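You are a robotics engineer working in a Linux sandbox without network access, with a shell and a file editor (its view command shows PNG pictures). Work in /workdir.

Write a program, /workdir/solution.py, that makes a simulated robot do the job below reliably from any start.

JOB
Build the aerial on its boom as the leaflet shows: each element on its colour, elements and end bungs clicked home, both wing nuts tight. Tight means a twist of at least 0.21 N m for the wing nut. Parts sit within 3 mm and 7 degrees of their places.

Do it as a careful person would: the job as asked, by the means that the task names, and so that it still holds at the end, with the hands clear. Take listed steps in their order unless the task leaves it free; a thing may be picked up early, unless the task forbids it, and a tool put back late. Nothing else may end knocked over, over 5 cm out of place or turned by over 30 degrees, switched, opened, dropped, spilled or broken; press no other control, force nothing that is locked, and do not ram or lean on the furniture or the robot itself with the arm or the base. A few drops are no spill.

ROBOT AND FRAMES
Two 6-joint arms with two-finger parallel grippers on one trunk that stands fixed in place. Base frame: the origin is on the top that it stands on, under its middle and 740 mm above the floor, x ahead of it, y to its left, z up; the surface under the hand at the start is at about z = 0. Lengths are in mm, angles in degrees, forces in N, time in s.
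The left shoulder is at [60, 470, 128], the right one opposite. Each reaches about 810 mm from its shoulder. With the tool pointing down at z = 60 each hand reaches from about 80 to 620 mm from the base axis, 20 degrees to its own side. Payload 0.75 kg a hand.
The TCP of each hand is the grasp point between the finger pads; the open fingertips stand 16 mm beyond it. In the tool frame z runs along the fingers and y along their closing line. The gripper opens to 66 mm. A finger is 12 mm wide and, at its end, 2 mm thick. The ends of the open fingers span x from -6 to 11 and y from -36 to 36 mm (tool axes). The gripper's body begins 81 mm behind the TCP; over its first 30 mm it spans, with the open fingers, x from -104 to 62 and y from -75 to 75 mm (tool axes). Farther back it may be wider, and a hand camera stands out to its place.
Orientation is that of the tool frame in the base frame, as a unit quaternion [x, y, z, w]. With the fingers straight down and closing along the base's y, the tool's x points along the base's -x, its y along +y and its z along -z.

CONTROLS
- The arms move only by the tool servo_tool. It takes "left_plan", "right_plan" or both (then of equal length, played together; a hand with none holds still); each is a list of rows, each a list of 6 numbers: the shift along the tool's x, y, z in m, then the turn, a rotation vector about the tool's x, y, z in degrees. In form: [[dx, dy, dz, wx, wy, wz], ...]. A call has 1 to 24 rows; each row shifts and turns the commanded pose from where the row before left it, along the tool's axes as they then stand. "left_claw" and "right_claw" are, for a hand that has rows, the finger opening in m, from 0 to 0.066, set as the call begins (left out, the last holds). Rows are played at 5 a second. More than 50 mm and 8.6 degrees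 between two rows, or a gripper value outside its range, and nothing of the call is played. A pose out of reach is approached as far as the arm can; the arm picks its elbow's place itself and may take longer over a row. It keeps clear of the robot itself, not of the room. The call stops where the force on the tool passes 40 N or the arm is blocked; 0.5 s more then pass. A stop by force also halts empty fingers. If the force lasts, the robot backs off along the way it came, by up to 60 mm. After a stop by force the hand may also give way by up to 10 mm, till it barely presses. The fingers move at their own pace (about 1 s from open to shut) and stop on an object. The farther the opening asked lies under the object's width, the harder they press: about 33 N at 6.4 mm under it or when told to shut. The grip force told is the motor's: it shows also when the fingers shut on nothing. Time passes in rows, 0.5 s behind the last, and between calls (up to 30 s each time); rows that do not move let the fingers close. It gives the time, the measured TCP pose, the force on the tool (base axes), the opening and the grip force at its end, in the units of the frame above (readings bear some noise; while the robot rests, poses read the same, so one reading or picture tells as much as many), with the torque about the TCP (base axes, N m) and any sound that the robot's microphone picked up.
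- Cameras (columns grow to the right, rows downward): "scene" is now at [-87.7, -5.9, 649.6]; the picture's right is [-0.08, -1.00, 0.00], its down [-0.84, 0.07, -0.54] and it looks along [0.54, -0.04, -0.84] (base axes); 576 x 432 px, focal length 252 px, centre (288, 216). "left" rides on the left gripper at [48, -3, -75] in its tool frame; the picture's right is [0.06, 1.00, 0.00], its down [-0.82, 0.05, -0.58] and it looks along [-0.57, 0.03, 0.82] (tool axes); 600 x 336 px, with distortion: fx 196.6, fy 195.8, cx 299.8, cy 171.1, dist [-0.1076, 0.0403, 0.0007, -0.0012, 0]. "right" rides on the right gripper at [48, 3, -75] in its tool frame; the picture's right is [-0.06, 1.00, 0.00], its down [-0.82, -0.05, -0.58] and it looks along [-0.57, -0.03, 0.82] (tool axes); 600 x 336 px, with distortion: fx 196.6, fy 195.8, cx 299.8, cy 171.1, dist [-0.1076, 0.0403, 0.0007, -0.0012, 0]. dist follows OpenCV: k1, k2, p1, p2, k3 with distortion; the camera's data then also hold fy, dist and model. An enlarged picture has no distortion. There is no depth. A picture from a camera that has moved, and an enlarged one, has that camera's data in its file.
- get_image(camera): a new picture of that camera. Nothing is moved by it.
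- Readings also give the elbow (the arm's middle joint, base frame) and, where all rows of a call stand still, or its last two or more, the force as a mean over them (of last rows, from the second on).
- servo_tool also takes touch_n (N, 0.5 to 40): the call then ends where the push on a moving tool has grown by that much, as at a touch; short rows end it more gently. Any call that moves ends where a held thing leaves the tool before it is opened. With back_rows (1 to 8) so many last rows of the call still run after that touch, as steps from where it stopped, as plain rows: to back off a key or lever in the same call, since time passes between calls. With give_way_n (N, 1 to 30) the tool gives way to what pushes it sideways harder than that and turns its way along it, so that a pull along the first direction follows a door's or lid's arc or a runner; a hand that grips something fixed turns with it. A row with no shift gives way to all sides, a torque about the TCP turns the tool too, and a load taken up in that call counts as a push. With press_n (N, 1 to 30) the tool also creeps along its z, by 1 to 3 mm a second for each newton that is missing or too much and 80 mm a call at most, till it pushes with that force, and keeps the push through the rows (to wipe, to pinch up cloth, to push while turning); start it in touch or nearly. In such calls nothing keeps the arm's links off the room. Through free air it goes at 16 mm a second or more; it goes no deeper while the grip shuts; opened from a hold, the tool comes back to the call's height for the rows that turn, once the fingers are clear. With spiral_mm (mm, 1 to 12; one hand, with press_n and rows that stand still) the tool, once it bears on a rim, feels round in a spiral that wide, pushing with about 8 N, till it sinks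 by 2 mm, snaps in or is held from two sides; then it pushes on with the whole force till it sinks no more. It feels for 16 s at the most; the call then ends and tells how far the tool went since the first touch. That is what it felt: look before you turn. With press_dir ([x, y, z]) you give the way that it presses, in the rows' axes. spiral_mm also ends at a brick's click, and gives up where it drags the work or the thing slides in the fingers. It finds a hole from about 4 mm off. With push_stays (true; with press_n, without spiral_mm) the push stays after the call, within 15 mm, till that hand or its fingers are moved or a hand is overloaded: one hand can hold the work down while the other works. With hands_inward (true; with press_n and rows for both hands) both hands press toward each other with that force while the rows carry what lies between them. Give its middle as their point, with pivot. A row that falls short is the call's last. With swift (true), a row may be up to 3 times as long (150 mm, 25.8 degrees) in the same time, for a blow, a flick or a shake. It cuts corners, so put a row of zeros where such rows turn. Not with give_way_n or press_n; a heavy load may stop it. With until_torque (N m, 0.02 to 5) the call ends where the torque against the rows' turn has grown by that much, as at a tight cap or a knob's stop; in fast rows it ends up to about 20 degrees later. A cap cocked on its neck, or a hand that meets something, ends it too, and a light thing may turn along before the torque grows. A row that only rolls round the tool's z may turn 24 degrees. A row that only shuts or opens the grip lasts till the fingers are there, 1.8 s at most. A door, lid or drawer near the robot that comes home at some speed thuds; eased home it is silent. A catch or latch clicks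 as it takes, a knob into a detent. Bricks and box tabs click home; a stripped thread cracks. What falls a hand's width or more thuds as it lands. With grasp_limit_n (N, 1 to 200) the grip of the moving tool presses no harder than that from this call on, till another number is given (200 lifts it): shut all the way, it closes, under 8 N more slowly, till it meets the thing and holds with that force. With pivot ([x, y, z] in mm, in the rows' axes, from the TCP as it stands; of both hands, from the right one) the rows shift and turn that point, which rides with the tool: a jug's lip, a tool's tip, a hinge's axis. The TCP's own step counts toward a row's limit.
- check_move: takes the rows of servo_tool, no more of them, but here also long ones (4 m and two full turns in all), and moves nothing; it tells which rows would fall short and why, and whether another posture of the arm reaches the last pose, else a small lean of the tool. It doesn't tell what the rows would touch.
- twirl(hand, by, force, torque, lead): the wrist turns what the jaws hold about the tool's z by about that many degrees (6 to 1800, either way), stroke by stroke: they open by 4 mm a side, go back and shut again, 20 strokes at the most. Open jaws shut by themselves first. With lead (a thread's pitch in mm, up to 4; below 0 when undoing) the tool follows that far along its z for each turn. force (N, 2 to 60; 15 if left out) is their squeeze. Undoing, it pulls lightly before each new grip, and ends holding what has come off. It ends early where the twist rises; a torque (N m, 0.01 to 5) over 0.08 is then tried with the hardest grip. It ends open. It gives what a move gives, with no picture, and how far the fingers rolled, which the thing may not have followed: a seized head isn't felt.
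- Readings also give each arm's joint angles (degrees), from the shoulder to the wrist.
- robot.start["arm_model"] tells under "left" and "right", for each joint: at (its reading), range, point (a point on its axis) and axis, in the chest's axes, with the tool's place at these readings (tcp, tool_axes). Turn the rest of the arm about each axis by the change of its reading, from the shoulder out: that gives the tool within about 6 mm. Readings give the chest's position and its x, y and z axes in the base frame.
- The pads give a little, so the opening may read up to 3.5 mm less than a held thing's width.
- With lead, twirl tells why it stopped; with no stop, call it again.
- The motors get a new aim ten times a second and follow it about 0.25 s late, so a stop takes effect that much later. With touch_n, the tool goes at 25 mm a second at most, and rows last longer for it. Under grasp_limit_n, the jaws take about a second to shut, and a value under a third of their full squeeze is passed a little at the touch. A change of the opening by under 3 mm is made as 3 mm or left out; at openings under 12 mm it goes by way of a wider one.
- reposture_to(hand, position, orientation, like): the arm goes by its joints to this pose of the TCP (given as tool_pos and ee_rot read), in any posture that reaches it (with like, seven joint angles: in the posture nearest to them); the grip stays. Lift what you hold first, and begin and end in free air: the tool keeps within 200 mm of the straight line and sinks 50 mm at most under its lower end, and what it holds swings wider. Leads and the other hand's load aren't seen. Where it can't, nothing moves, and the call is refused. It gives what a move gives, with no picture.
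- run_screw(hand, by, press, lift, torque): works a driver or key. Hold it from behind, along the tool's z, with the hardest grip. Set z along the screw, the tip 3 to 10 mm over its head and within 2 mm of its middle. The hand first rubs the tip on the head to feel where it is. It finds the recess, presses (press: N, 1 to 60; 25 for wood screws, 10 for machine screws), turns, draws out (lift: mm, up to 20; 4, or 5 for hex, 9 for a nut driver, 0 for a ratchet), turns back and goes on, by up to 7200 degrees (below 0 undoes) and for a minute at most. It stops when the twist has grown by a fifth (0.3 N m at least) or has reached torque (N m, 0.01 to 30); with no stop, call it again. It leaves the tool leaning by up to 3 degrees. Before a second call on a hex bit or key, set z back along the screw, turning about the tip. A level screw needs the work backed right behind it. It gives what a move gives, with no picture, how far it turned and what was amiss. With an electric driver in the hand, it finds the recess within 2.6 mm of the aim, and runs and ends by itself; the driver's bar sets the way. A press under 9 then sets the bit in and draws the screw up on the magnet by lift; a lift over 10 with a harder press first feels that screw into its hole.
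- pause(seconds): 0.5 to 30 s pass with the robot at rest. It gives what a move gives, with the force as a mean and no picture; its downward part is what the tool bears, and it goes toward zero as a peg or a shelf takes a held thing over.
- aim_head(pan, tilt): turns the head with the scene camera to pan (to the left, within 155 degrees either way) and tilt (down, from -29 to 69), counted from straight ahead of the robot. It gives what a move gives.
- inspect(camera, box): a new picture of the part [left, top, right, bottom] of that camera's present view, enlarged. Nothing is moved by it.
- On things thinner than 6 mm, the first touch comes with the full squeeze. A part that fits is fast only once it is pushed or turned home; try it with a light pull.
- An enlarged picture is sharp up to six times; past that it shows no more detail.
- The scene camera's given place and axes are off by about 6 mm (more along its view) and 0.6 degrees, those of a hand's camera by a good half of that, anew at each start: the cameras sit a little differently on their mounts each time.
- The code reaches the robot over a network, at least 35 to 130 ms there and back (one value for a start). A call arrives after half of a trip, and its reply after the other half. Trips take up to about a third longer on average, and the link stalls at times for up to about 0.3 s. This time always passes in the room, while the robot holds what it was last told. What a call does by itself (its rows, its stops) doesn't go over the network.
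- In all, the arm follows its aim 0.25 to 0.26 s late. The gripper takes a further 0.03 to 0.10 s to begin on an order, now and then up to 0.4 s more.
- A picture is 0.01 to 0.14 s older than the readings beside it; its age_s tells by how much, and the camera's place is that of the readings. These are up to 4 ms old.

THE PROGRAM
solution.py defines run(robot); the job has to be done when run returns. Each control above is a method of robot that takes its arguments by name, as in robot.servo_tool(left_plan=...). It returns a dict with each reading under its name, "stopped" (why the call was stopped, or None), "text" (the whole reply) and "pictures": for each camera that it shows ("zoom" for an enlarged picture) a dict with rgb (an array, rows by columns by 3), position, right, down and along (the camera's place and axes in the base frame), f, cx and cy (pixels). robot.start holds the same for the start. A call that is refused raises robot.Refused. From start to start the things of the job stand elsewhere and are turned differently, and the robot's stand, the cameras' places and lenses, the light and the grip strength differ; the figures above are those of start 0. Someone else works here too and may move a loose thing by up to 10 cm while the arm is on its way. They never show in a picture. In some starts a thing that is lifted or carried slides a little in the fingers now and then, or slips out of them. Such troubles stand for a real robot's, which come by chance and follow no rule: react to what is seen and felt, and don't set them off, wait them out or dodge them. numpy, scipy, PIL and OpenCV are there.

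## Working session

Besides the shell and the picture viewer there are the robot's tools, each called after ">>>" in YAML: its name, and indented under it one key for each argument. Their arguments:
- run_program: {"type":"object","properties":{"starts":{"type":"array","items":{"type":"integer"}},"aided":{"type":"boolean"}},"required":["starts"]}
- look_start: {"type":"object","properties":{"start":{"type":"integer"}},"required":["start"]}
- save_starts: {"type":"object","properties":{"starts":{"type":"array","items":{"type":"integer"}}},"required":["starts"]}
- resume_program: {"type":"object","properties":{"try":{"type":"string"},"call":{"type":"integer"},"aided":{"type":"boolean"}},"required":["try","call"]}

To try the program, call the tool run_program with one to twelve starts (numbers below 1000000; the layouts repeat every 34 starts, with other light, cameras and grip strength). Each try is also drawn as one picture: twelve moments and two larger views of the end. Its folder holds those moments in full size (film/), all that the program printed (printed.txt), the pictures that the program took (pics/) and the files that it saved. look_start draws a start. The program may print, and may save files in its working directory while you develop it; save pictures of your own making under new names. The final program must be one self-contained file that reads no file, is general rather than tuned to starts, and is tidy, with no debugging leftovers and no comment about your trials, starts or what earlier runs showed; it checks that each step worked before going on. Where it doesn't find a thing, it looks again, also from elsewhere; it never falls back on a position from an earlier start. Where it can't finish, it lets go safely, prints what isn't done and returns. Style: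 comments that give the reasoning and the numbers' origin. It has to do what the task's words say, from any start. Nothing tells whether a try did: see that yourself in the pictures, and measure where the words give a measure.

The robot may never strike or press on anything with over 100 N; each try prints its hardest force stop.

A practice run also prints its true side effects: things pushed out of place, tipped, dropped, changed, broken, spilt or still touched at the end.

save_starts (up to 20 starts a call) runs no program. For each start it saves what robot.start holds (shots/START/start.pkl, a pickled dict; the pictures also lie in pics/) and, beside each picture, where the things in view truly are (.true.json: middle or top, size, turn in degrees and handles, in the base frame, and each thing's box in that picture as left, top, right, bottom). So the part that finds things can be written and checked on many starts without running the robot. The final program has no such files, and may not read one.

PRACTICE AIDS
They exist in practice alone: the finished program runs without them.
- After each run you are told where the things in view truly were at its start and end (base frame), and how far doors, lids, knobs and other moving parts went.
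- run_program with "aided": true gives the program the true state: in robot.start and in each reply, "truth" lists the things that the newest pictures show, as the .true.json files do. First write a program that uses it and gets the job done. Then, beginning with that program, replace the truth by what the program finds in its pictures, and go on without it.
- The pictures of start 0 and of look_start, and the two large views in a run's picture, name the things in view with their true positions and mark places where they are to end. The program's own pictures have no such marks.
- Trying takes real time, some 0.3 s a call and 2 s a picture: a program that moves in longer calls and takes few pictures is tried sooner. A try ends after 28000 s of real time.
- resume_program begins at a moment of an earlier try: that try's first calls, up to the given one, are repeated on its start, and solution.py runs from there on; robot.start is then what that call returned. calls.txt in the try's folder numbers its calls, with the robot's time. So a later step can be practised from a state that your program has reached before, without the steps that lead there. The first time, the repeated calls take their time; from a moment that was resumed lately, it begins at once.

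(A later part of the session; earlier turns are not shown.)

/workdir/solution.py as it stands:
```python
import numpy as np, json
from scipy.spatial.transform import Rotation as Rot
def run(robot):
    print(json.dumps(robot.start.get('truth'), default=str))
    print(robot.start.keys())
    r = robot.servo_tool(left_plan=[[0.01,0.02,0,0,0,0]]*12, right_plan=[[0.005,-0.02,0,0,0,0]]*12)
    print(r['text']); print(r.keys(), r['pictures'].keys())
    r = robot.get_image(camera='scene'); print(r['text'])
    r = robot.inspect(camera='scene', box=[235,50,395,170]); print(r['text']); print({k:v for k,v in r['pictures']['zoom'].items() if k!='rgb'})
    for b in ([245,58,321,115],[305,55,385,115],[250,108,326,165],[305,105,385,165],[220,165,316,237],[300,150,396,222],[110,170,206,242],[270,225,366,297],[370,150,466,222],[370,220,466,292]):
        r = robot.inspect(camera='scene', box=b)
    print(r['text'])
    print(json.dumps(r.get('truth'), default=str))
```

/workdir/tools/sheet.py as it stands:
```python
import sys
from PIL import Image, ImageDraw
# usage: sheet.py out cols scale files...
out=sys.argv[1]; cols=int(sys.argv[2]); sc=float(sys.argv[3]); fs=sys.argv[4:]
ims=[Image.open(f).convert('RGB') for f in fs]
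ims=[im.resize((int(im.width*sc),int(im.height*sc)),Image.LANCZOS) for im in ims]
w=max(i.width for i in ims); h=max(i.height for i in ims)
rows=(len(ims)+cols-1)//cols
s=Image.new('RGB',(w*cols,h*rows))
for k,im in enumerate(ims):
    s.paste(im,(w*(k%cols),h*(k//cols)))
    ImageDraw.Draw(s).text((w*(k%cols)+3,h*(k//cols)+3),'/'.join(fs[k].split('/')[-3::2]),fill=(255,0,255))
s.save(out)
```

View /workdir/pics/a.png

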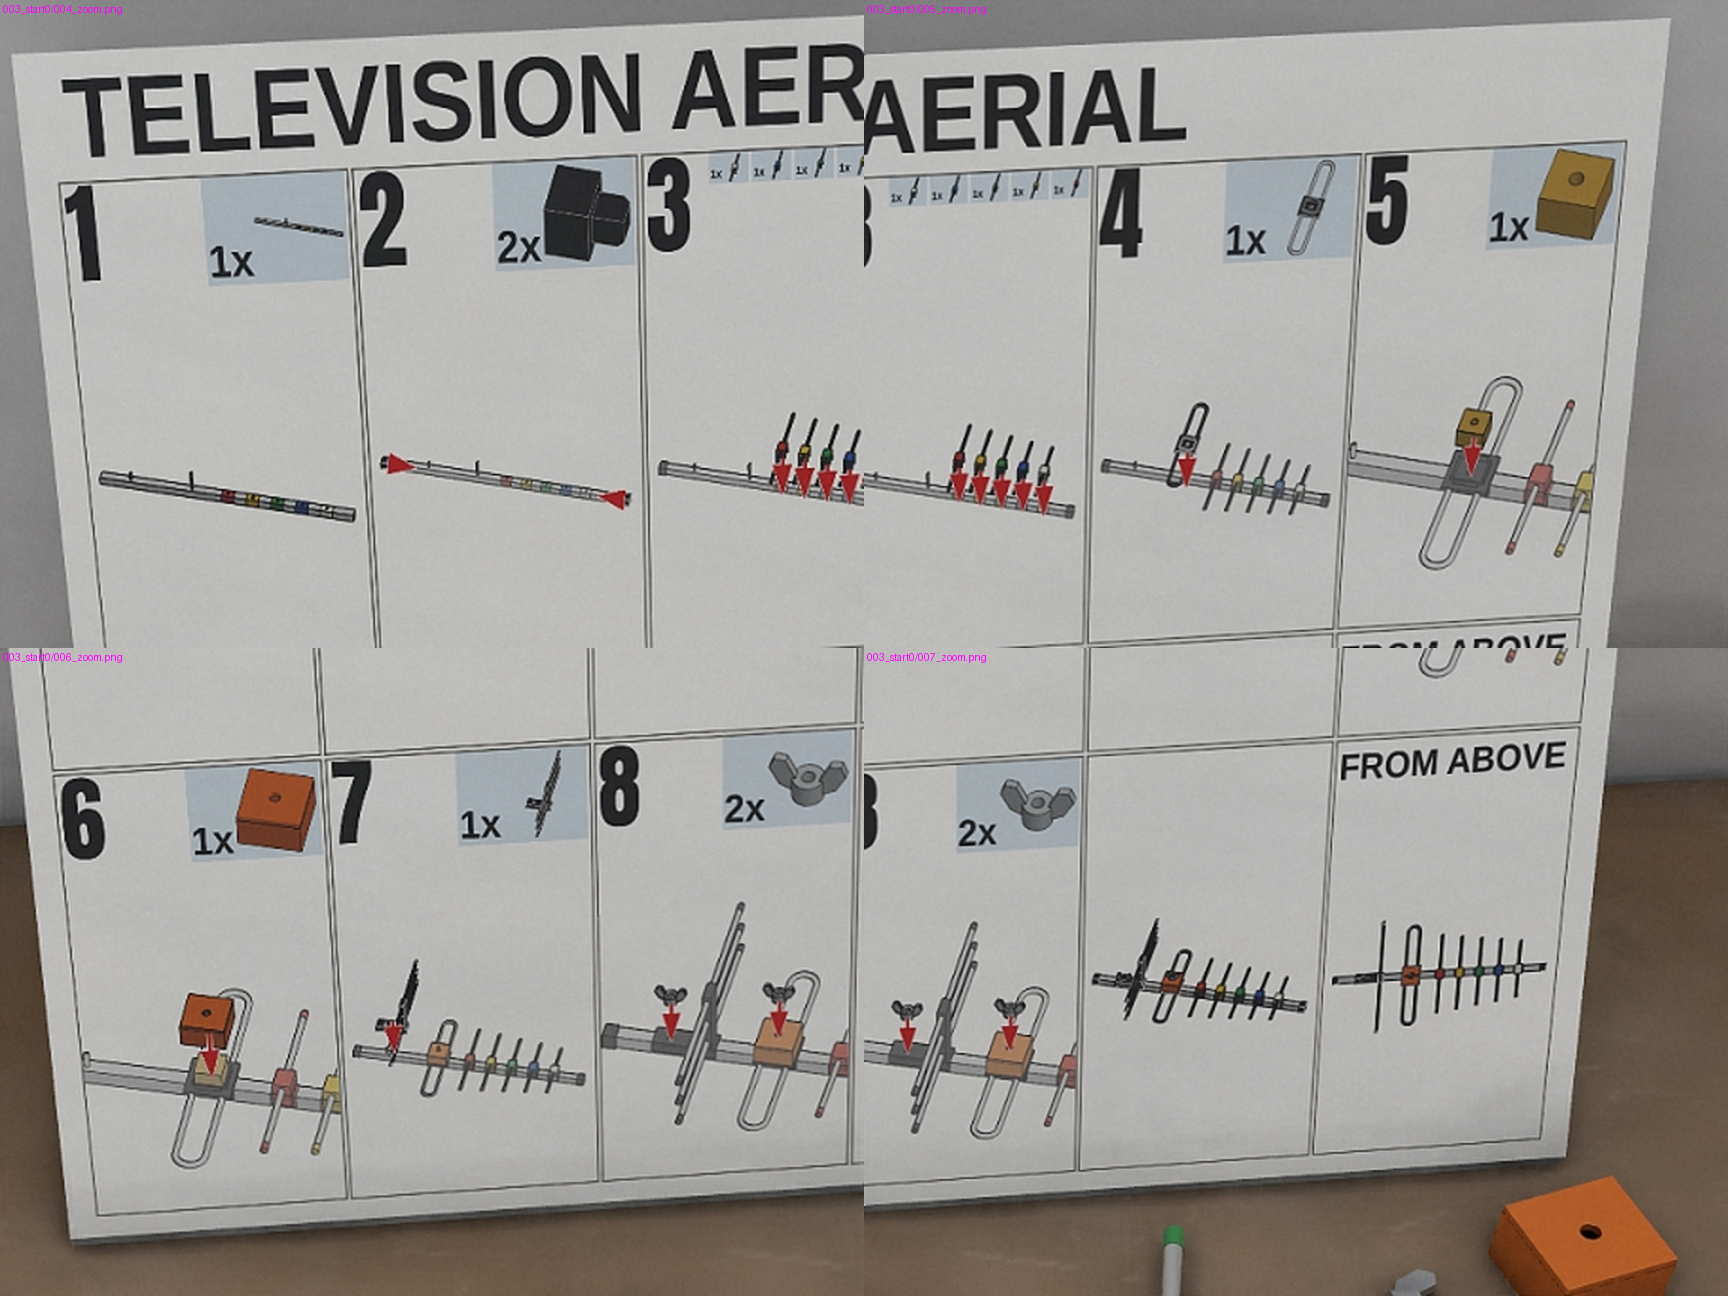

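View /workdir/pics/b.png

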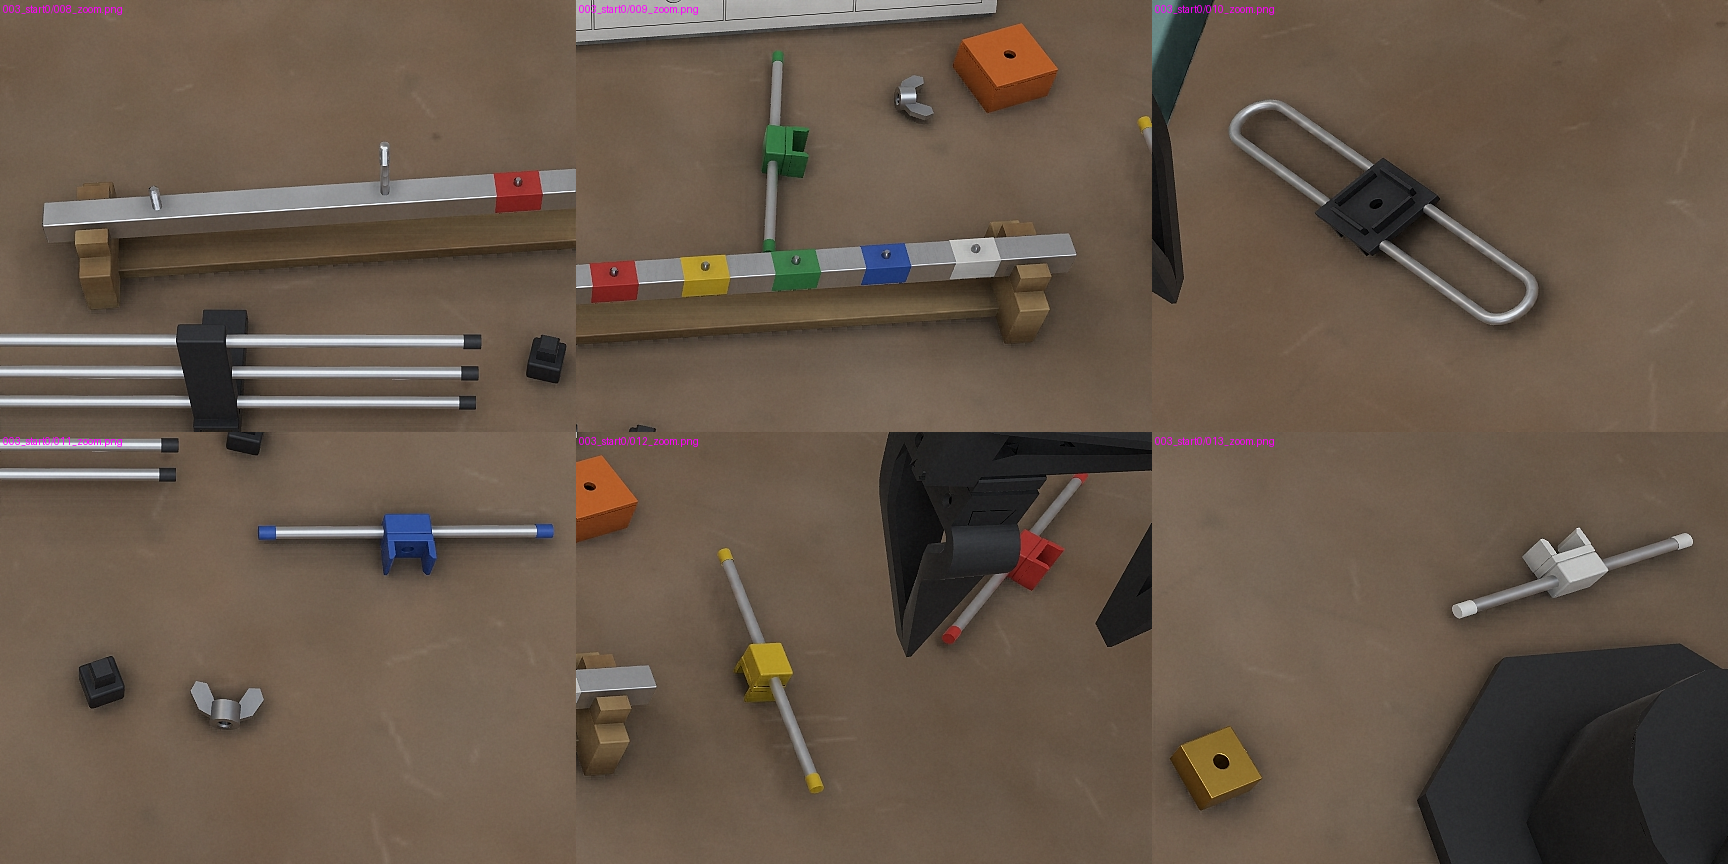

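```bash
cd /workdir; python3 - <<'EOF'
import json,glob
for i in range(20):
    f=f'shots/{i}/pics/000_scene.true.json'
    try: d=json.load(open(f))
    except: continue
    print('start',i)
    for t in d['things']: print('  ',t['name'][:14].ljust(14),t['centre'],t['size'],t['yaw'],t['tilt'],t['foot_top_z'], {k:v for k,v in t.items() if k not in('name','centre','size','yaw','tilt','foot_top_z','box')} or '')
EOF
```

```text
start 1
   loop dipole    [275.0, 403.0, 9.0] [44.0, 229.0, 18.0] 96.0 0 [0.0, 18.0] 
   brass matching [514.0, 45.0, 9.0] [26.0, 26.0, 17.0] 49.0 0 [0.0, 17.0] 
   orange rain co [295.0, 19.0, 11.0] [41.0, 41.0, 22.0] 17.0 0 [0.0, 22.0] 
   three-rod refl [376.0, 294.0, 42.0] [68.0, 250.0, 84.0] 90.0 0 [0.0, 84.0] 
   red element    [320.0, -521.0, 9.0] [18.0, 176.0, 24.0] -48.0 90 [0.0, 18.0] 
   yellow element [463.0, -284.0, 9.0] [18.0, 164.0, 24.0] 83.0 90 [0.0, 18.0] 
   green element  [431.0, -28.0, 9.0] [18.0, 152.0, 24.0] 3.0 90 [-2.0, 21.0] 
   blue element   [109.0, -229.0, 9.0] [18.0, 140.0, 24.0] 14.0 90 [0.0, 18.0] 
   white element  [161.0, -27.0, 9.0] [18.0, 128.0, 24.0] -113.0 90 [0.0, 18.0] 
   wing nut       [367.0, -382.0, 7.0] [33.0, 14.0, 18.0] 75.0 90 [0.0, 14.0] 
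   wing nut       [459.0, -346.0, 7.0] [33.0, 14.0, 18.0] 144.0 90 [0.0, 14.0] 
   black end bung [315.0, 187.0, 12.0] [17.0, 17.0, 24.0] -113.0 180 [0.0, 24.0] 
   black end bung [237.0, 70.0, 12.0] [17.0, 17.0, 24.0] -109.0 180 [0.0, 24.0] 
   aerial boom    [378.0, -10.0, 56.0] [480.0, 15.0, 53.0] -90.0 0 [30.0, 83.0] 
   leaflet        [676.0, -3.0, 133.0] [420.0, 193.0, 265.0] -92.0 0 [0.0, 265.0] 
start 6
   loop dipole    [236.0, 354.0, 9.0] [44.0, 229.0, 18.0] -63.0 0 [0.0, 18.0] 
   brass matching [526.0, -126.0, 9.0] [26.0, 26.0, 17.0] 141.0 0 [0.0, 17.0] 
   orange rain co [289.0, -228.0, 11.0] [41.0, 41.0, 22.0] 48.0 0 [0.0, 22.0] 
   three-rod refl [396.0, 195.0, 42.0] [68.0, 250.0, 84.0] -90.0 0 [0.0, 84.0] 
   red element    [265.0, -451.0, 9.0] [18.0, 176.0, 24.0] -100.0 90 [0.0, 18.0] 
   yellow element [548.0, -354.0, 9.0] [18.0, 164.0, 24.0] -91.0 90 [0.0, 18.0] 
   green element  [479.0, -274.0, 9.0] [18.0, 152.0, 24.0] -118.0 90 [0.0, 18.0] 
   blue element   [502.0, -614.0, 9.0] [18.0, 140.0, 24.0] 169.0 90 [0.0, 18.0] 
   white element  [162.0, -266.0, 9.0] [18.0, 128.0, 24.0] 16.0 90 [0.0, 18.0] 
   wing nut       [267.0, -333.0, 7.0] [33.0, 14.0, 18.0] 107.0 90 [0.0, 14.0] 
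   wing nut       [472.0, -192.0, 7.0] [33.0, 14.0, 18.0] -116.0 90 [0.0, 14.0] 
   black end bung [162.0, -80.0, 12.0] [17.0, 17.0, 24.0] -129.0 180 [0.0, 24.0] 
   black end bung [311.0, -79.0, 12.0] [17.0, 17.0, 24.0] -120.0 180 [0.0, 24.0] 
   aerial boom    [378.0, -110.0, 56.0] [480.0, 15.0, 53.0] -90.0 0 [30.0, 83.0] 
   leaflet        [669.0, -62.0, 133.0] [420.0, 193.0, 265.0] -89.0 0 [0.0, 265.0] 
start 15
   loop dipole    [366.0, 396.0, 9.0] [44.0, 229.0, 18.0] 109.0 0 [0.0, 18.0] 
   brass matching [145.0, -63.0, 9.0] [26.0, 26.0, 17.0] -114.0 0 [0.0, 17.0] 
   orange rain co [205.0, -12.0, 11.0] [41.0, 41.0, 22.0] 37.0 0 [0.0, 22.0] 
   three-rod refl [432.0, 260.0, 42.0] [68.0, 250.0, 84.0] 92.0 0 [0.0, 84.0] 
   red element    [44.0, -206.0, 9.0] [18.0, 176.0, 24.0] -107.0 90 [0.0, 18.0] 
   yellow element [344.0, -287.0, 9.0] [18.0, 164.0, 24.0] 178.0 90 [0.0, 18.0] 
   green element  [394.0, -257.0, 9.0] [18.0, 152.0, 24.0] 179.0 90 [0.0, 18.0] 
   blue element   [217.0, -264.0, 9.0] [18.0, 140.0, 24.0] -147.0 90 [-2.0, 21.0] 
   white element  [230.0, -422.0, 9.0] [18.0, 128.0, 24.0] -132.0 90 [0.0, 18.0] 
   wing nut       [457.0, -347.0, 7.0] [33.0, 14.0, 18.0] -137.0 90 [0.0, 14.0] 
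   wing nut       [445.0, -410.0, 7.0] [33.0, 14.0, 18.0] 158.0 90 [0.0, 14.0] 
   black end bung [95.0, -67.0, 12.0] [17.0, 17.0, 24.0] -127.0 180 [0.0, 24.0] 
   black end bung [208.0, 110.0, 12.0] [17.0, 17.0, 24.0] -117.0 180 [0.0, 24.0] 
   aerial boom    [278.0, -60.0, 56.0] [480.0, 15.0, 53.0] -90.0 0 [30.0, 83.0] 
   leaflet        [535.0, -45.0, 133.0] [420.0, 193.0, 265.0] -89.0 0 [0.0, 265.0] 
start 16
   loop dipole    [166.0, 268.0, 9.0] [44.0, 229.0, 18.0] -4.0 0 [0.0, 18.0] 
   brass matching [469.0, 215.0, 9.0] [26.0, 26.0, 17.0] 87.0 0 [0.0, 17.0] 
   orange rain co [156.0, -302.0, 11.0] [41.0, 41.0, 22.0] -71.0 0 [0.0, 22.0] 
   three-rod refl [493.0, 352.0, 42.0] [68.0, 250.0, 84.0] -72.0 0 [0.0, 84.0] 
   red element    [463.0, -505.0, 9.0] [18.0, 176.0, 24.0] -105.0 90 [0.0, 18.0] 
   yellow element [362.0, -303.0, 12.0] [18.0, 164.0, 24.0] -93.0 0 [0.0, 24.0] 
   green element  [595.0, -321.0, 9.0] [18.0, 152.0, 24.0] 13.0 90 [0.0, 18.0] 
   blue element   [236.0, -508.0, 9.0] [18.0, 140.0, 24.0] 9.0 90 [0.0, 18.0] 
   white element  [439.0, -384.0, 9.0] [18.0, 128.0, 24.0] 68.0 90 [0.0, 18.0] 
   wing nut       [318.0, -162.0, 7.0] [33.0, 14.0, 18.0] -38.0 90 [0.0, 14.0] 
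   wing nut       [103.0, -97.0, 7.0] [33.0, 14.0, 18.0] -141.0 90 [0.0, 14.0] 
   black end bung [250.0, 110.0, 12.0] [17.0, 17.0, 24.0] -123.0 180 [0.0, 24.0] 
   black end bung [202.0, -23.0, 12.0] [17.0, 17.0, 24.0] -108.0 180 [0.0, 24.0] 
   aerial boom    [378.0, -10.0, 56.0] [480.0, 15.0, 53.0] -90.0 0 [30.0, 83.0] 
   leaflet        [656.0, 30.0, 133.0] [420.0, 193.0, 265.0] -94.0 0 [0.0, 265.0] 
start 17
   loop dipole    [337.0, 283.0, 9.0] [44.0, 229.0, 18.0] 91.0 0 [0.0, 18.0] 
   brass matching [178.0, -251.0, 9.0] [26.0, 26.0, 17.0] -174.0 0 [0.0, 17.0] 
   orange rain co [172.0, -322.0, 11.0] [41.0, 41.0, 22.0] 95.0 0 [0.0, 22.0] 
   three-rod refl [299.0, 116.0, 42.0] [68.0, 250.0, 84.0] -4.0 0 [0.0, 84.0] 
   red element    [353.0, -502.0, 9.0] [18.0, 176.0, 24.0] 83.0 90 [0.0, 18.0] 
   yellow element [457.0, -407.0, 9.0] [18.0, 164.0, 24.0] -75.0 90 [0.0, 18.0] 
   green element  [502.0, -148.0, 9.0] [18.0, 152.0, 24.0] 172.0 90 [0.0, 18.0] 
   blue element   [349.0, -637.0, 9.0] [18.0, 140.0, 24.0] -27.0 90 [0.0, 18.0] 
   white element  [449.0, -210.0, 9.0] [18.0, 128.0, 24.0] -3.0 90 [0.0, 18.0] 
   wing nut       [163.0, -103.0, 7.0] [33.0, 14.0, 18.0] -45.0 90 [0.0, 14.0] 
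   wing nut       [310.0, -216.0, 7.0] [33.0, 14.0, 18.0] 102.0 90 [0.0, 14.0] 
   black end bung [273.0, -94.0, 12.0] [17.0, 17.0, 24.0] -111.0 180 [0.0, 24.0] 
   black end bung [206.0, -49.0, 12.0] [17.0, 17.0, 24.0] -95.0 180 [0.0, 24.0] 
   aerial boom    [378.0, -110.0, 56.0] [480.0, 15.0, 53.0] -90.0 0 [30.0, 83.0] 
   leaflet        [680.0, -120.0, 133.0] [420.0, 193.0, 265.0] -90.0 0 [0.0, 265.0] 
start 19
   loop dipole    [464.0, 400.0, 9.0] [44.0, 229.0, 18.0] 64.0 0 [0.0, 18.0] 
   brass matching [253.0, -204.0, 9.0] [26.0, 26.0, 17.0] 33.0 0 [0.0, 17.0] 
   orange rain co [307.0, 139.0, 11.0] [41.0, 41.0, 22.0] -49.0 0 [0.0, 22.0] 
   three-rod refl [291.0, 240.0, 42.0] [68.0, 250.0, 84.0] 87.0 0 [0.0, 84.0] 
   red element    [376.0, -643.0, 9.0] [18.0, 176.0, 24.0] 6.0 90 [0.0, 18.0] 
   yellow element [382.0, -389.0, 9.0] [18.0, 164.0, 24.0] 64.0 90 [0.0, 18.0] 
   green element  [332.0, -478.0, 9.0] [18.0, 152.0, 24.0] -98.0 90 [0.0, 18.0] 
   blue element   [531.0, -588.0, 9.0] [18.0, 140.0, 24.0] -165.0 90 [0.0, 18.0] 
   white element  [205.0, -473.0, 9.0] [18.0, 128.0, 24.0] 15.0 90 [0.0, 18.0] 
   wing nut       [437.0, -275.0, 7.0] [33.0, 14.0, 18.0] -111.0 90 [0.0, 14.0] 
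   wing nut       [120.0, -277.0, 7.0] [33.0, 14.0, 18.0] -94.0 90 [0.0, 14.0] 
   black end bung [315.0, 29.0, 12.0] [17.0, 17.0, 24.0] -74.0 180 [0.0, 24.0] 
   black end bung [259.0, -69.0, 12.0] [17.0, 17.0, 24.0] -64.0 180 [0.0, 24.0] 
   aerial boom    [378.0, -110.0, 56.0] [480.0, 15.0, 53.0] -90.0 0 [30.0, 83.0] 
   leaflet        [623.0, -141.0, 133.0] [420.0, 193.0, 265.0] -100.0 0 [0.0, 265.0] 
```

View /workdir/pics/sheet6.png

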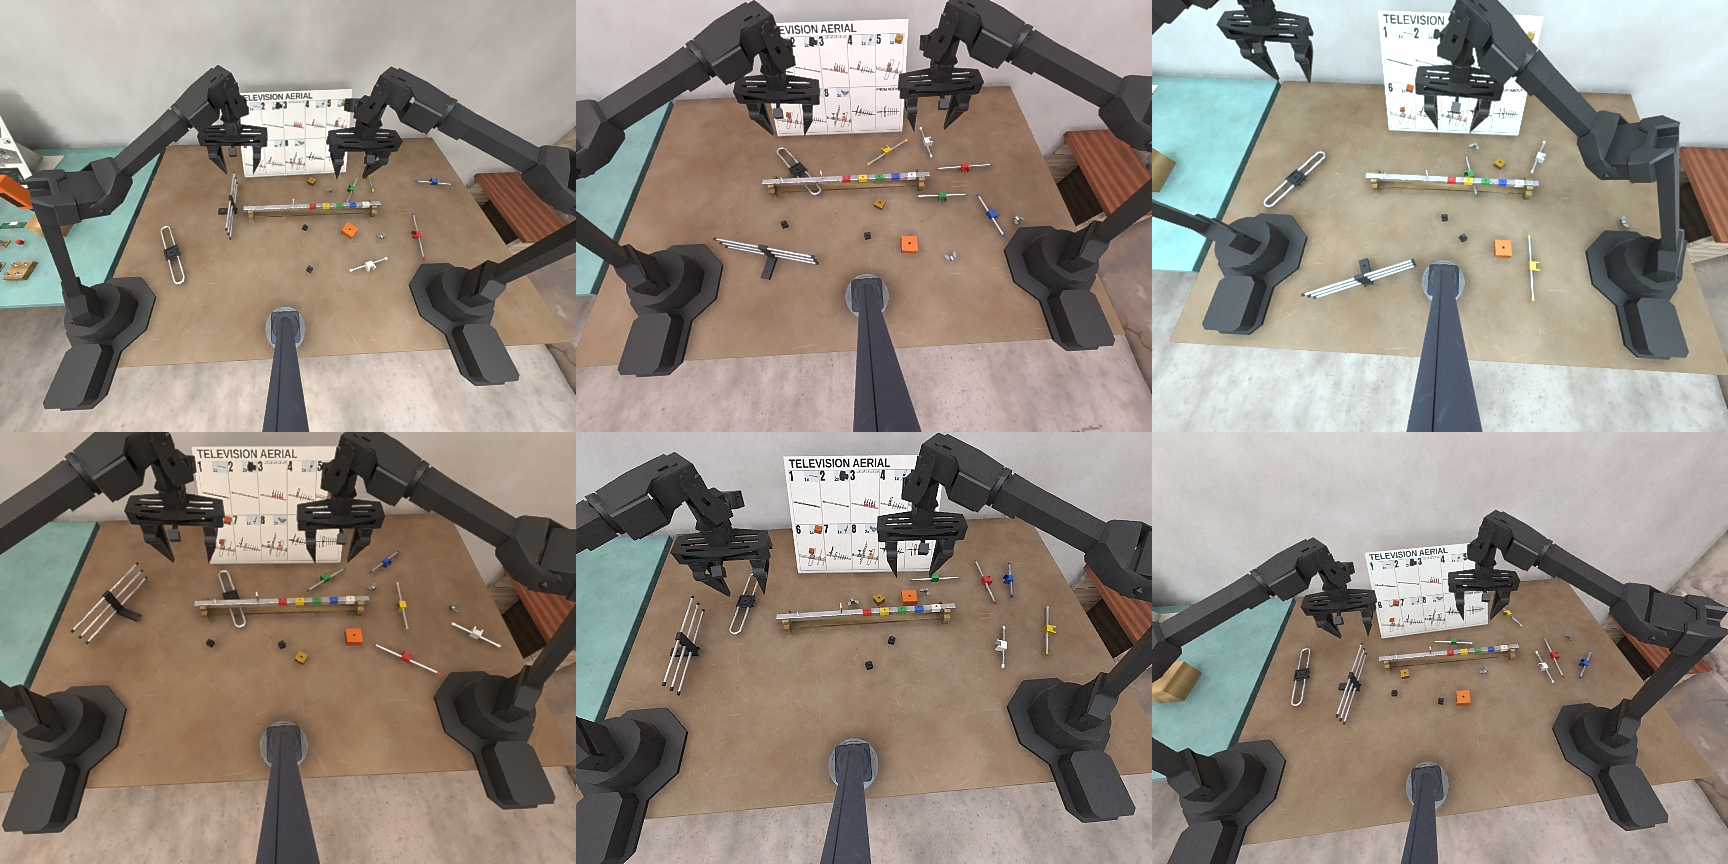

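View /workdir/pics/sheet12.png

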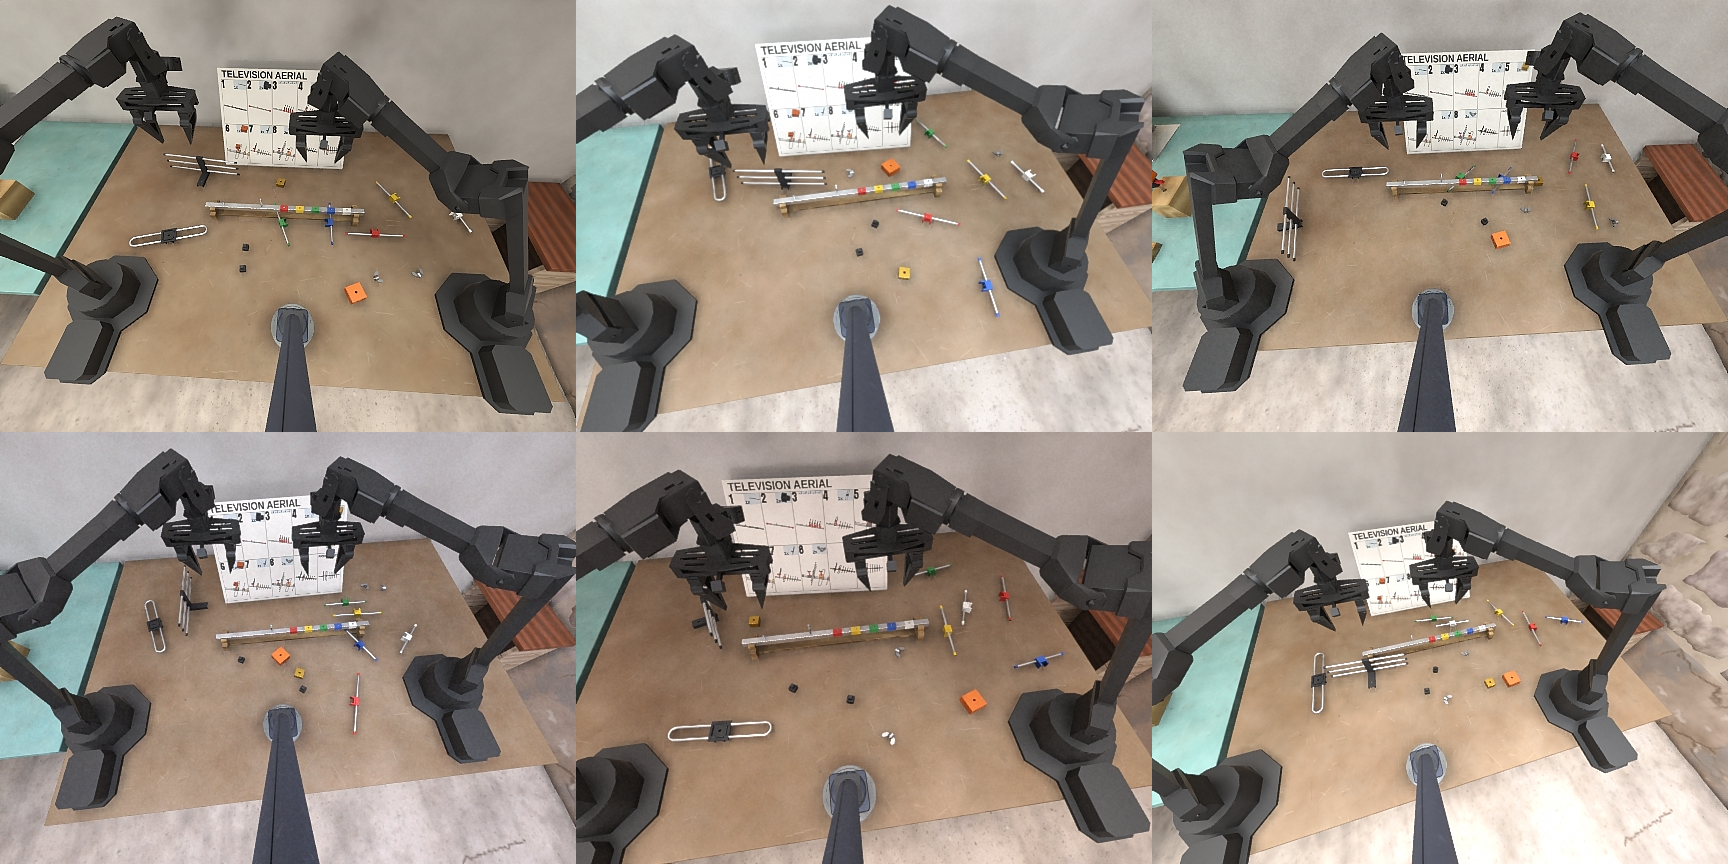

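```bash
cd /workdir; mkdir -p exp; cat > exp/lib0.py <<'EOF'
import numpy as np, json, time, pickle
from scipy.spatial.transform import Rotation as Rot
np.set_printoptions(precision=2, suppress=True, linewidth=200)
DOWN = np.diag([-1.,1,-1])
def Rz(a): return Rot.from_euler('z',a,degrees=True).as_matrix()
def Ry(a): return Rot.from_euler('y',a,degrees=True).as_matrix()
def Rx(a): return Rot.from_euler('x',a,degrees=True).as_matrix()
class Bot:
    def __init__(s, robot):
        s.r=robot; s.last=robot.start; s.log=[]
    def pose(s,h): return np.array(s.last[h+'_tool_pos'],float), Rot.from_quat(s.last[h+'_ee_rot']).as_matrix()
    def servo(s,**k):
        s.last=s.r.servo_tool(**k)
        if s.last['stopped']: print('STOP',s.last['stopped'])
        return s.last
    def rows(s,p0,R0,p1,R1,step=30,ang=8):
        rv=Rot.from_matrix(R0.T@R1).as_rotvec(degrees=True)
        n=max(1,int(np.ceil(max(np.linalg.norm(p1-p0)/step,np.linalg.norm(rv)/ang))))
        out=[];R=R0
        for i in range(n):
            out.append(list(R.T@(p1-p0)/n/1000)+list(rv/n)); R=R@Rot.from_rotvec(rv/n,degrees=True).as_matrix()
        return out
    def go(s,h,p,R,step=30,claw=None,**k):
        p0,R0=s.pose(h); rows=s.rows(p0,R0,np.array(p,float),R,step)
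        if claw is not None: k[h+'_claw']=claw/1000
        for i in range(0,len(rows),24): s.servo(**{h+'_plan':rows[i:i+24]},**k)
        q,Q=s.pose(h)
        print(h,'go',np.array(p),'err',q-p,Rot.from_matrix(Q@R.T).as_rotvec(degrees=True),'F',s.last[h+'_wrist_force'],'j',s.last[h+'_joint angles'])
    def zoom(s,cam,box):
        r=s.r.inspect(camera=cam,box=[int(b) for b in box]); return r['pictures']['zoom']
    def pic(s,cam): return s.r.get_image(camera=cam)['pictures'][cam]
def proj(c,P):
    d=np.array(P,float)-c['position']; z=d@c['along']
    return np.array([c['cx']+c['f']*(d@c['right'])/z, c['cy']+c['f']*(d@c['down'])/z])
EOF
cat > exp/e1.py <<'EOF'
def run(robot):
    b=Bot(robot)
    for t in robot.start['truth']: print(t)
    h='right'
    for i in range(3):
        b.servo(right_plan=[[0]*6]); print('zero',b.last['right_tool_pos'],b.last['right_ee_rot'],b.last['time'])
    for ax in range(3):
      for d in (0.5,0.5,0.5,0.5,0.5,0.5,-0.5,-0.5,-0.5,-0.5,-0.5,-0.5,-0.5,-0.5,2,2,2,-2,-2,-2,10,-10):
        row=[0]*6; row[ax]=d/1000
        p0=b.pose(h)[0]
        b.servo(right_plan=[row]); print(ax,d,b.pose(h)[0]-p0,b.last['right_ee_rot'],b.last['right_wrist_force'])
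    t0=time.time()
    b.go('left',[200,300,300],DOWN)
    b.go('right',[250,-50,250],DOWN)
    c=b.pic('scene')
    u=proj(c,b.pose('right')[0]+[0,0,50]); b.zoom('scene',[u[0]-80,u[1]-60,u[0]+80,u[1]+60])
    b.go('right',[250,-50,250],Rz(90)@DOWN)
    b.zoom('scene',[u[0]-80,u[1]-60,u[0]+80,u[1]+60])
    b.go('right',[250,-50,250],Rz(90)@DOWN@Rx(-45))
    b.zoom('scene',[u[0]-80,u[1]-70,u[0]+80,u[1]+50])
    b.go('right',[250,-50,250],DOWN)
    for w in (66,40,20,0):
        b.go('right',[250,-50,250],DOWN,claw=w); b.servo(right_plan=[[0]*6]*4); b.pic('right'); print(b.last['text'])
    b.zoom('right',[200,80,400,192])
    print(time.time()-t0)
    print(b.last['truth'])
EOF
cat exp/lib0.py exp/e1.py > solution.py
```

```text
(no output)
```

>>> run_program:
  starts: [1]
  aided: true

```text
start 1: the program ran to its end; ended at 76 s after 91 calls; force stops 0; side effects: none; picture: runs/004_start1/film.png
truly, at the start (base frame, mm): loop dipole middle [275.0, 403.0, 9.0], turned 96.0 degrees; brass matching block middle [514.0, 45.0, 9.0], turned 49.0 degrees; orange rain cover middle [295.0, 19.0, 11.0], turned 17.0 degrees; three-rod reflector middle [376.0, 294.0, 42.0], turned 90.0 degrees; red element middle [320.0, -521.0, 9.0], turned -48.0 degrees; yellow element middle [463.0, -284.0, 9.0], turned 83.0 degrees; green element middle [431.0, -28.0, 9.0], turned 3.0 degrees; blue element middle [109.0, -229.0, 9.0], turned 14.0 degrees; white element middle [161.0, -27.0, 9.0], turned -113.0 degrees; wing nut middle [367.0, -382.0, 7.0], turned 75.0 degrees; wing nut middle [459.0, -346.0, 7.0], turned 144.0 degrees; black end bung middle [315.0, 187.0, 12.0], turned -113.0 degrees; black end bung middle [237.0, 70.0, 12.0], turned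 -109.0 degrees; aerial boom middle [378.0, -10.0, 56.0], turned -90.0 degrees; leaflet middle [676.0, -3.0, 133.0], turned -92.0 degrees
truly, at the end (base frame, mm): loop dipole middle [275.0, 403.0, 9.0], turned 96.0 degrees; brass matching block middle [514.0, 45.0, 9.0], turned 49.0 degrees; orange rain cover middle [295.0, 19.0, 11.0], turned 17.0 degrees; three-rod reflector middle [376.0, 294.0, 42.0], turned 90.0 degrees; red element middle [320.0, -521.0, 9.0], turned -48.0 degrees; yellow element middle [463.0, -284.0, 9.0], turned 83.0 degrees; green element middle [431.0, -28.0, 9.0], turned 3.0 degrees; blue element middle [109.0, -229.0, 9.0], turned 14.0 degrees; white element middle [161.0, -27.0, 9.0], turned -113.0 degrees; wing nut middle [367.0, -382.0, 7.0], turned 75.0 degrees; wing nut middle [459.0, -346.0, 7.0], turned 144.0 degrees; black end bung middle [315.0, 187.0, 12.0], turned -113.0 degrees; black end bung middle [237.0, 70.0, 12.0], turned -109.0 degrees; aerial boom middle [378.0, -10.0, 56.0], turned -90.0 degrees
_pos: [249.0, -49.9, 247.4]
right_ee_rot: [0.0, 1.0, -0.004, -0.002]
right_wrist_force: [-0.4, -0.9, -2.2]
right_mean force: [-0.79, -1.89, -2.96]
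right_torque: [0.12, -0.02, 0.0]
right_gripper_width: 0.0
right_gripper_force: 26.0
right_joint angles: [65.7, 22.5, 0.0, 55.1, 0.0, 103.0, 65.7]
right_elbow: [130.2, -315.0, 382.9]
right joints allow a turn about the tool's z of: [110.0, -240.0]
chest position: [-0.1, -0.1, 128.1]
chest axes: [[1.0, 0.0, 0.0], [0.0, 1.0, 0.0], [0.0, 0.0, 1.0]]
head pan, tilt: [-4.4, 53.1]
13.758150577545166
[{'name': 'loop dipole', 'centre': [275.0, 403.0, 9.0], 'size': [44.0, 229.0, 18.0], 'yaw': 96.0, 'tilt': 0, 'foot_top_z': [0.0, 18.0]}, {'name': 'brass matching block', 'centre': [514.0, 45.0, 9.0], 'size': [26.0, 26.0, 17.0], 'yaw': 49.0, 'tilt': 0, 'foot_top_z': [0.0, 17.0]}, {'name': 'orange rain cover', 'centre': [295.0, 19.0, 11.0], 'size': [41.0, 41.0, 22.0], 'yaw': 17.0, 'tilt': 0, 'foot_top_z': [0.0, 22.0]}, {'name': 'three-rod reflector', 'centre': [376.0, 294.0, 42.0], 'size': [68.0, 250.0, 84.0], 'yaw': 90.0, 'tilt': 0, 'foot_top_z': [0.0, 84.0]}, {'name': 'red element', 'centre': [320.0, -521.0, 9.0], 'size': [18.0, 176.0, 24.0], 'yaw': -48.0, 'tilt': 90, 'foot_top_z': [0.0, 18.0]}, {'name': 'yellow element', 'centre': [463.0, -284.0, 9.0], 'size': [18.0, 164.0, 24.0], 'yaw': 83.0, 'tilt': 90, 'foot_top_z': [0.0, 18.0]}, {'name': 'green element', 'centre': [431.0, -28.0, 9.0], 'size': [18.0, 152.0, 24.0], 'yaw': 3.0, 'tilt': 90, 'foot_top_z': [-2.0, 21.0]}, {'name': 'blue element', 'centre': [109.0, -229.0, 9.0], 'size': [18.0, 140.0, 24.0], 'yaw': 14.0, 'tilt': 90, 'foot_top_z': [0.0, 18.0]}, {'name': 'white element', 'centre': [161.0, -27.0, 9.0], 'size': [18.0, 128.0, 24.0], 'yaw': -113.0, 'tilt': 90, 'foot_top_z': [0.0, 18.0]}, {'name': 'wing nut', 'centre': [367.0, -382.0, 7.0], 'size': [33.0, 14.0, 18.0], 'yaw': 75.0, 'tilt': 90, 'foot_top_z': [0.0, 14.0]}, {'name':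 'wing nut', 'centre': [459.0, -346.0, 7.0], 'size': [33.0, 14.0, 18.0], 'yaw': 144.0, 'tilt': 90, 'foot_top_z': [0.0, 14.0]}, {'name': 'black end bung', 'centre': [315.0, 187.0, 12.0], 'size': [17.0, 17.0, 24.0], 'yaw': -113.0, 'tilt': 180, 'foot_top_z': [0.0, 24.0]}, {'name': 'black end bung', 'centre': [237.0, 70.0, 12.0], 'size': [17.0, 17.0, 24.0], 'yaw': -109.0, 'tilt': 180, 'foot_top_z': [0.0, 24.0]}, {'name': 'aerial boom', 'centre': [378.0, -10.0, 56.0], 'size': [480.0, 15.0, 53.0], 'yaw': -90.0, 'tilt': 0, 'foot_top_z': [30.0, 83.0]}]
```

```bash
cd /workdir; sed -n '16,100p' runs/004_start1/printed.txt | cut -c1-220; P=runs/004_start1/pics; ls $P | grep png; python3 tools/sheet.py pics/a.png 3 1 $(ls $P/*.png | tail -8)
```

```text
zero [338.8, -103.5, 265.9] [-0.001, 1.0, -0.006, -0.005] 0.8
zero [338.8, -103.4, 266.1] [-0.001, 1.0, -0.006, -0.004] 1.6
zero [338.9, -103.4, 266.3] [-0.001, 1.0, -0.005, -0.004] 2.4
0 0.5 [0.  0.1 0.1] [-0.001, 1.0, -0.005, -0.004] [-3.1, -4.8, -1.7]
0 0.5 [0.2 0.3 0.2] [-0.001, 1.0, -0.005, -0.004] [-1.1, -0.4, -0.3]
0 0.5 [0.  0.1 0. ] [-0.001, 1.0, -0.005, -0.004] [-0.2, 0.3, 0.5]
0 0.5 [ 0.   0.  -0.1] [-0.001, 1.0, -0.005, -0.004] [0.3, 1.2, -0.2]
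0 0.5 [-0.3  0.2 -0.1] [-0.001, 1.0, -0.005, -0.004] [2.6, 2.1, 2.9]
0 0.5 [-0.4 -0.1 -0.3] [-0.001, 1.0, -0.006, -0.005] [2.6, 2.7, 3.2]
0 -0.5 [-0.1  0.  -0.1] [-0.001, 1.0, -0.006, -0.005] [2.8, 3.5, 2.1]
0 -0.5 [ 0.   0.  -0.2] [-0.001, 1.0, -0.006, -0.005] [2.0, 2.0, 3.0]
0 -0.5 [-0.1  0.  -0.1] [-0.001, 1.0, -0.006, -0.005] [1.8, 3.6, 1.8]
0 -0.5 [ 0.   0.  -0.1] [-0.001, 1.0, -0.006, -0.005] [2.5, 1.1, 0.6]
0 -0.5 [ 0.  -0.1  0. ] [-0.001, 1.0, -0.006, -0.005] [-0.1, -0.4, -0.9]
0 -0.5 [0.1 0.  0.1] [-0.001, 1.0, -0.006, -0.005] [-3.4, -4.6, -2.2]
0 -0.5 [ 0.3 -0.1  0.8] [-0.001, 1.0, -0.005, -0.004] [-3.3, -4.5, -3.5]
0 -0.5 [ 0.3 -0.2  0.4] [0.0, 1.0, -0.005, -0.004] [-4.0, -4.4, -3.8]
0 2 [0.1 0.1 0.1] [0.0, 1.0, -0.005, -0.004] [0.5, 1.3, 2.0]
0 2 [-0.4  0.3 -1. ] [-0.001, 1.0, -0.006, -0.005] [3.0, 3.3, 2.6]
0 2 [-1.7  1.6 -5. ] [-0.001, 1.0, -0.009, -0.007] [3.9, 5.2, 2.9]
0 -2 [ 0.  -0.2 -1.2] [-0.001, 1.0, -0.009, -0.007] [-0.6, -0.1, -0.5]
0 -2 [ 0.4 -0.1  1.3] [-0.001, 1.0, -0.008, -0.006] [-3.1, -2.9, -3.2]
0 -2 [ 1.2 -0.8  2.5] [0.0, 1.0, -0.006, -0.005] [-4.2, -3.1, -3.6]
0 10 [-4.5  2.6 -8.6] [-0.001, 1.0, -0.013, -0.01] [4.3, 6.6, 4.3]
0 -10 [ 3.9 -2.3 10.6] [0.0, 1.0, -0.004, -0.004] [-3.9, -4.7, -3.5]
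1 0.5 [0.1 0.  2.3] [0.0, 1.0, -0.003, -0.003] [-3.6, -4.7, -3.6]
1 0.5 [0.1 0.1 0.3] [0.0, 1.0, -0.002, -0.002] [-3.7, -4.1, -2.5]
1 0.5 [0.1 0.  0.1] [0.0, 1.0, -0.002, -0.002] [-4.1, -4.4, -4.3]
1 0.5 [ 0.1 -0.1  0.7] [0.0, 1.0, -0.001, -0.002] [-4.1, -5.9, -4.3]
1 0.5 [0.1 0.  0.1] [0.0, 1.0, -0.001, -0.001] [-3.3, -5.2, -4.1]
1 0.5 [0.3 0.7 0.2] [0.0, 1.0, -0.001, -0.001] [-4.2, -5.5, -4.0]
1 -0.5 [0.1 0.1 0.1] [0.0, 1.0, -0.001, -0.001] [-4.7, -5.1, -4.9]
1 -0.5 [0.1 0.  0.1] [0.0, 1.0, -0.001, -0.001] [-2.6, -2.4, -1.1]
1 -0.5 [0. 0. 0.] [0.0, 1.0, -0.001, -0.001] [0.8, -0.2, 0.3]
1 -0.5 [ 0.  -0.1 -0.4] [0.0, 1.0, -0.001, -0.002] [1.6, 2.4, 2.0]
1 -0.5 [ 0.   0.  -0.2] [0.0, 1.0, -0.002, -0.002] [1.9, 2.0, 2.8]
1 -0.5 [ 0.2 -0.4 -1.3] [0.0, 1.0, -0.004, -0.003] [2.4, 3.6, 2.5]
1 -0.5 [ 0.  -0.1 -0.2] [0.0, 1.0, -0.004, -0.003] [2.4, 2.7, 2.5]
1 -0.5 [ 0.3 -0.1 -2.1] [0.0, 1.0, -0.004, -0.004] [2.1, 2.8, 2.8]
1 2 [ 0.1 -0.4  0.2] [0.0, 1.0, -0.005, -0.004] [-2.7, -3.9, -3.9]
1 2 [0.3 0.4 3.1] [-0.001, 1.0, -0.002, -0.002] [-3.6, -4.8, -3.6]
1 2 [-0.1  0.9  1. ] [-0.001, 1.0, -0.001, -0.001] [-4.4, -6.0, -3.8]
1 -2 [0.  0.4 0. ] [-0.001, 1.0, -0.001, -0.001] [-1.9, -3.1, -2.0]
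1 -2 [ 0.  -0.1 -0.3] [-0.001, 1.0, -0.001, -0.001] [2.1, 2.3, 3.8]
1 -2 [ 0.1 -1.  -4.2] [0.0, 1.0, -0.005, -0.004] [2.7, 3.2, 3.3]
1 10 [-0.4  4.4  4.2] [-0.001, 1.0, -0.001, -0.001] [-4.1, -5.9, -4.0]
1 -10 [  1.3  -2.7 -11.8] [0.0, 1.0, -0.011, -0.009] [4.0, 5.0, 3.2]
2 0.5 [ 0.3 -0.5 -0.6] [0.0, 1.0, -0.012, -0.01] [4.2, 5.3, 3.8]
2 0.5 [ 0.  -0.2  0.1] [0.0, 1.0, -0.012, -0.01] [2.8, 4.7, 2.1]
2 0.5 [ 0.1  0.4 -0.9] [0.0, 1.0, -0.011, -0.009] [4.9, 5.9, 2.7]
2 0.5 [ 0.  -0.1  0. ] [0.0, 1.0, -0.011, -0.01] [4.3, 5.8, 2.9]
2 0.5 [ 0.4  0.1 -2.4] [0.0, 1.0, -0.012, -0.01] [4.2, 6.1, 3.0]
2 0.5 [ 0.  -0.1 -0.1] [0.0, 1.0, -0.012, -0.01] [2.7, 2.9, 1.3]
2 -0.5 [ 0.  -0.1  0.1] [0.0, 1.0, -0.012, -0.01] [3.5, 5.6, 2.7]
2 -0.5 [-0.1  0.   0.1] [0.0, 1.0, -0.012, -0.01] [1.6, 1.9, 0.8]
2 -0.5 [ 0.  -0.2  0.3] [0.0, 1.0, -0.012, -0.01] [0.4, -0.3, -2.1]
2 -0.5 [ 0.  -0.2  0.3] [0.0, 1.0, -0.012, -0.01] [1.0, 0.7, -1.4]
2 -0.5 [-0.2 -0.3  0.3] [0.0, 1.0, -0.012, -0.01] [-0.4, -0.5, -2.0]
2 -0.5 [0.  0.1 0.3] [0.0, 1.0, -0.012, -0.01] [0.2, 1.4, -1.7]
2 -0.5 [-0.6 -0.7  0.9] [0.0, 1.0, -0.013, -0.011] [-1.5, -0.4, -2.9]
2 -0.5 [0.5 0.  1. ] [0.0, 1.0, -0.012, -0.01] [-0.6, 0.2, -1.7]
2 2 [0.2 0.2 0.2] [0.0, 1.0, -0.011, -0.009] [2.7, 4.9, 2.6]
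2 2 [ 0.5  0.4 -1.6] [0.0, 1.0, -0.01, -0.008] [3.9, 5.1, 3.5]
2 2 [ 0.3  0.3 -4.2] [0.0, 1.0, -0.012, -0.01] [4.4, 5.9, 3.3]
2 -2 [-0.4 -0.4 -0.1] [0.0, 1.0, -0.013, -0.01] [0.9, 0.6, -1.4]
2 -2 [-0.6 -0.8  1.9] [0.0, 1.0, -0.014, -0.011] [-0.7, -1.0, -2.1]
2 -2 [-0.3 -0.5  4.1] [0.0, 1.0, -0.012, -0.01] [-1.2, -1.5, -2.9]
2 10 [  0.2   0.6 -10.5] [0.0, 1.0, -0.013, -0.01] [3.8, 6.4, 3.0]
2 -10 [-1.2 -2.  11. ] [0.0, 1.0, -0.011, -0.009] [-0.9, -2.2, -2.3]
left go [200 300 300] err [ 3.  -3.9 -1.1] [ 0.   -0.11 -0.23] F [1.5, -2.4, 1.2] j [50.6, -23.7, 0.0, 99.8, 0.0, 103.9, 50.4]
right go [250 -50 250] err [ 2.7  3.1 -2.4] [-0.69  0.    0.23] F [2.7, 6.6, 2.5] j [65.6, 23.7, 0.0, 53.0, -0.3, 103.9, 65.3]
right go [250 -50 250] err [-0.7  0.4 -1.2] [ 0.16 -0.16 -0.32] F [2.3, 7.0, 3.5] j [65.8, 22.0, 0.0, 55.6, -0.2, 102.3, -24.0]
right go [250 -50 250] err [-3.1 -2.1 12.7] [ 2.4  -5.13 -0.56] F [-3.2, -4.7, -3.9] j [52.5, 37.5, 0.0, 35.9, 40.2, 124.4, -19.8]
right go [250 -50 250] err [ 0.4 -3.  -6.3] [-1.15  1.15  0.8 ] F [-1.8, -5.5, -3.1] j [65.2, 22.5, 0.0, 55.8, 0.6, 103.2, 64.5]
right go [250 -50 250] err [ 0.6 -0.5  1.5] [-0.34 -0.11 -0.23] F [-2.1, -4.6, -2.9] j [65.6, 22.5, 0.0, 54.2, -0.2, 103.6, 65.8]
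time: 67.9
left_tool_pos: [201.1, 298.0, 298.3]
left_ee_rot: [0.002, 1.0, 0.002, 0.0]
left_wrist_force: [0.4, -0.6, 0.5]
left_mean force: [0.99, -0.88, 0.64]
left_torque: [-0.01, -0.02, -0.04]
left_gripper_width: 66.0
left_gripper_force: 0.2
left_joint angles: [50.7, -24.0, 0.0, 100.2, -0.1, 104.1, 50.4]
left_elbow: [16.8, 522.0, 425.9]
000_left.png
000_right.png
000_scene.png
082_scene.png
083_zoom.png
085_zoom.png
087_zoom.png
093_right.png
096_right.png
100_right.png
103_right.png
104_zoom.png
```

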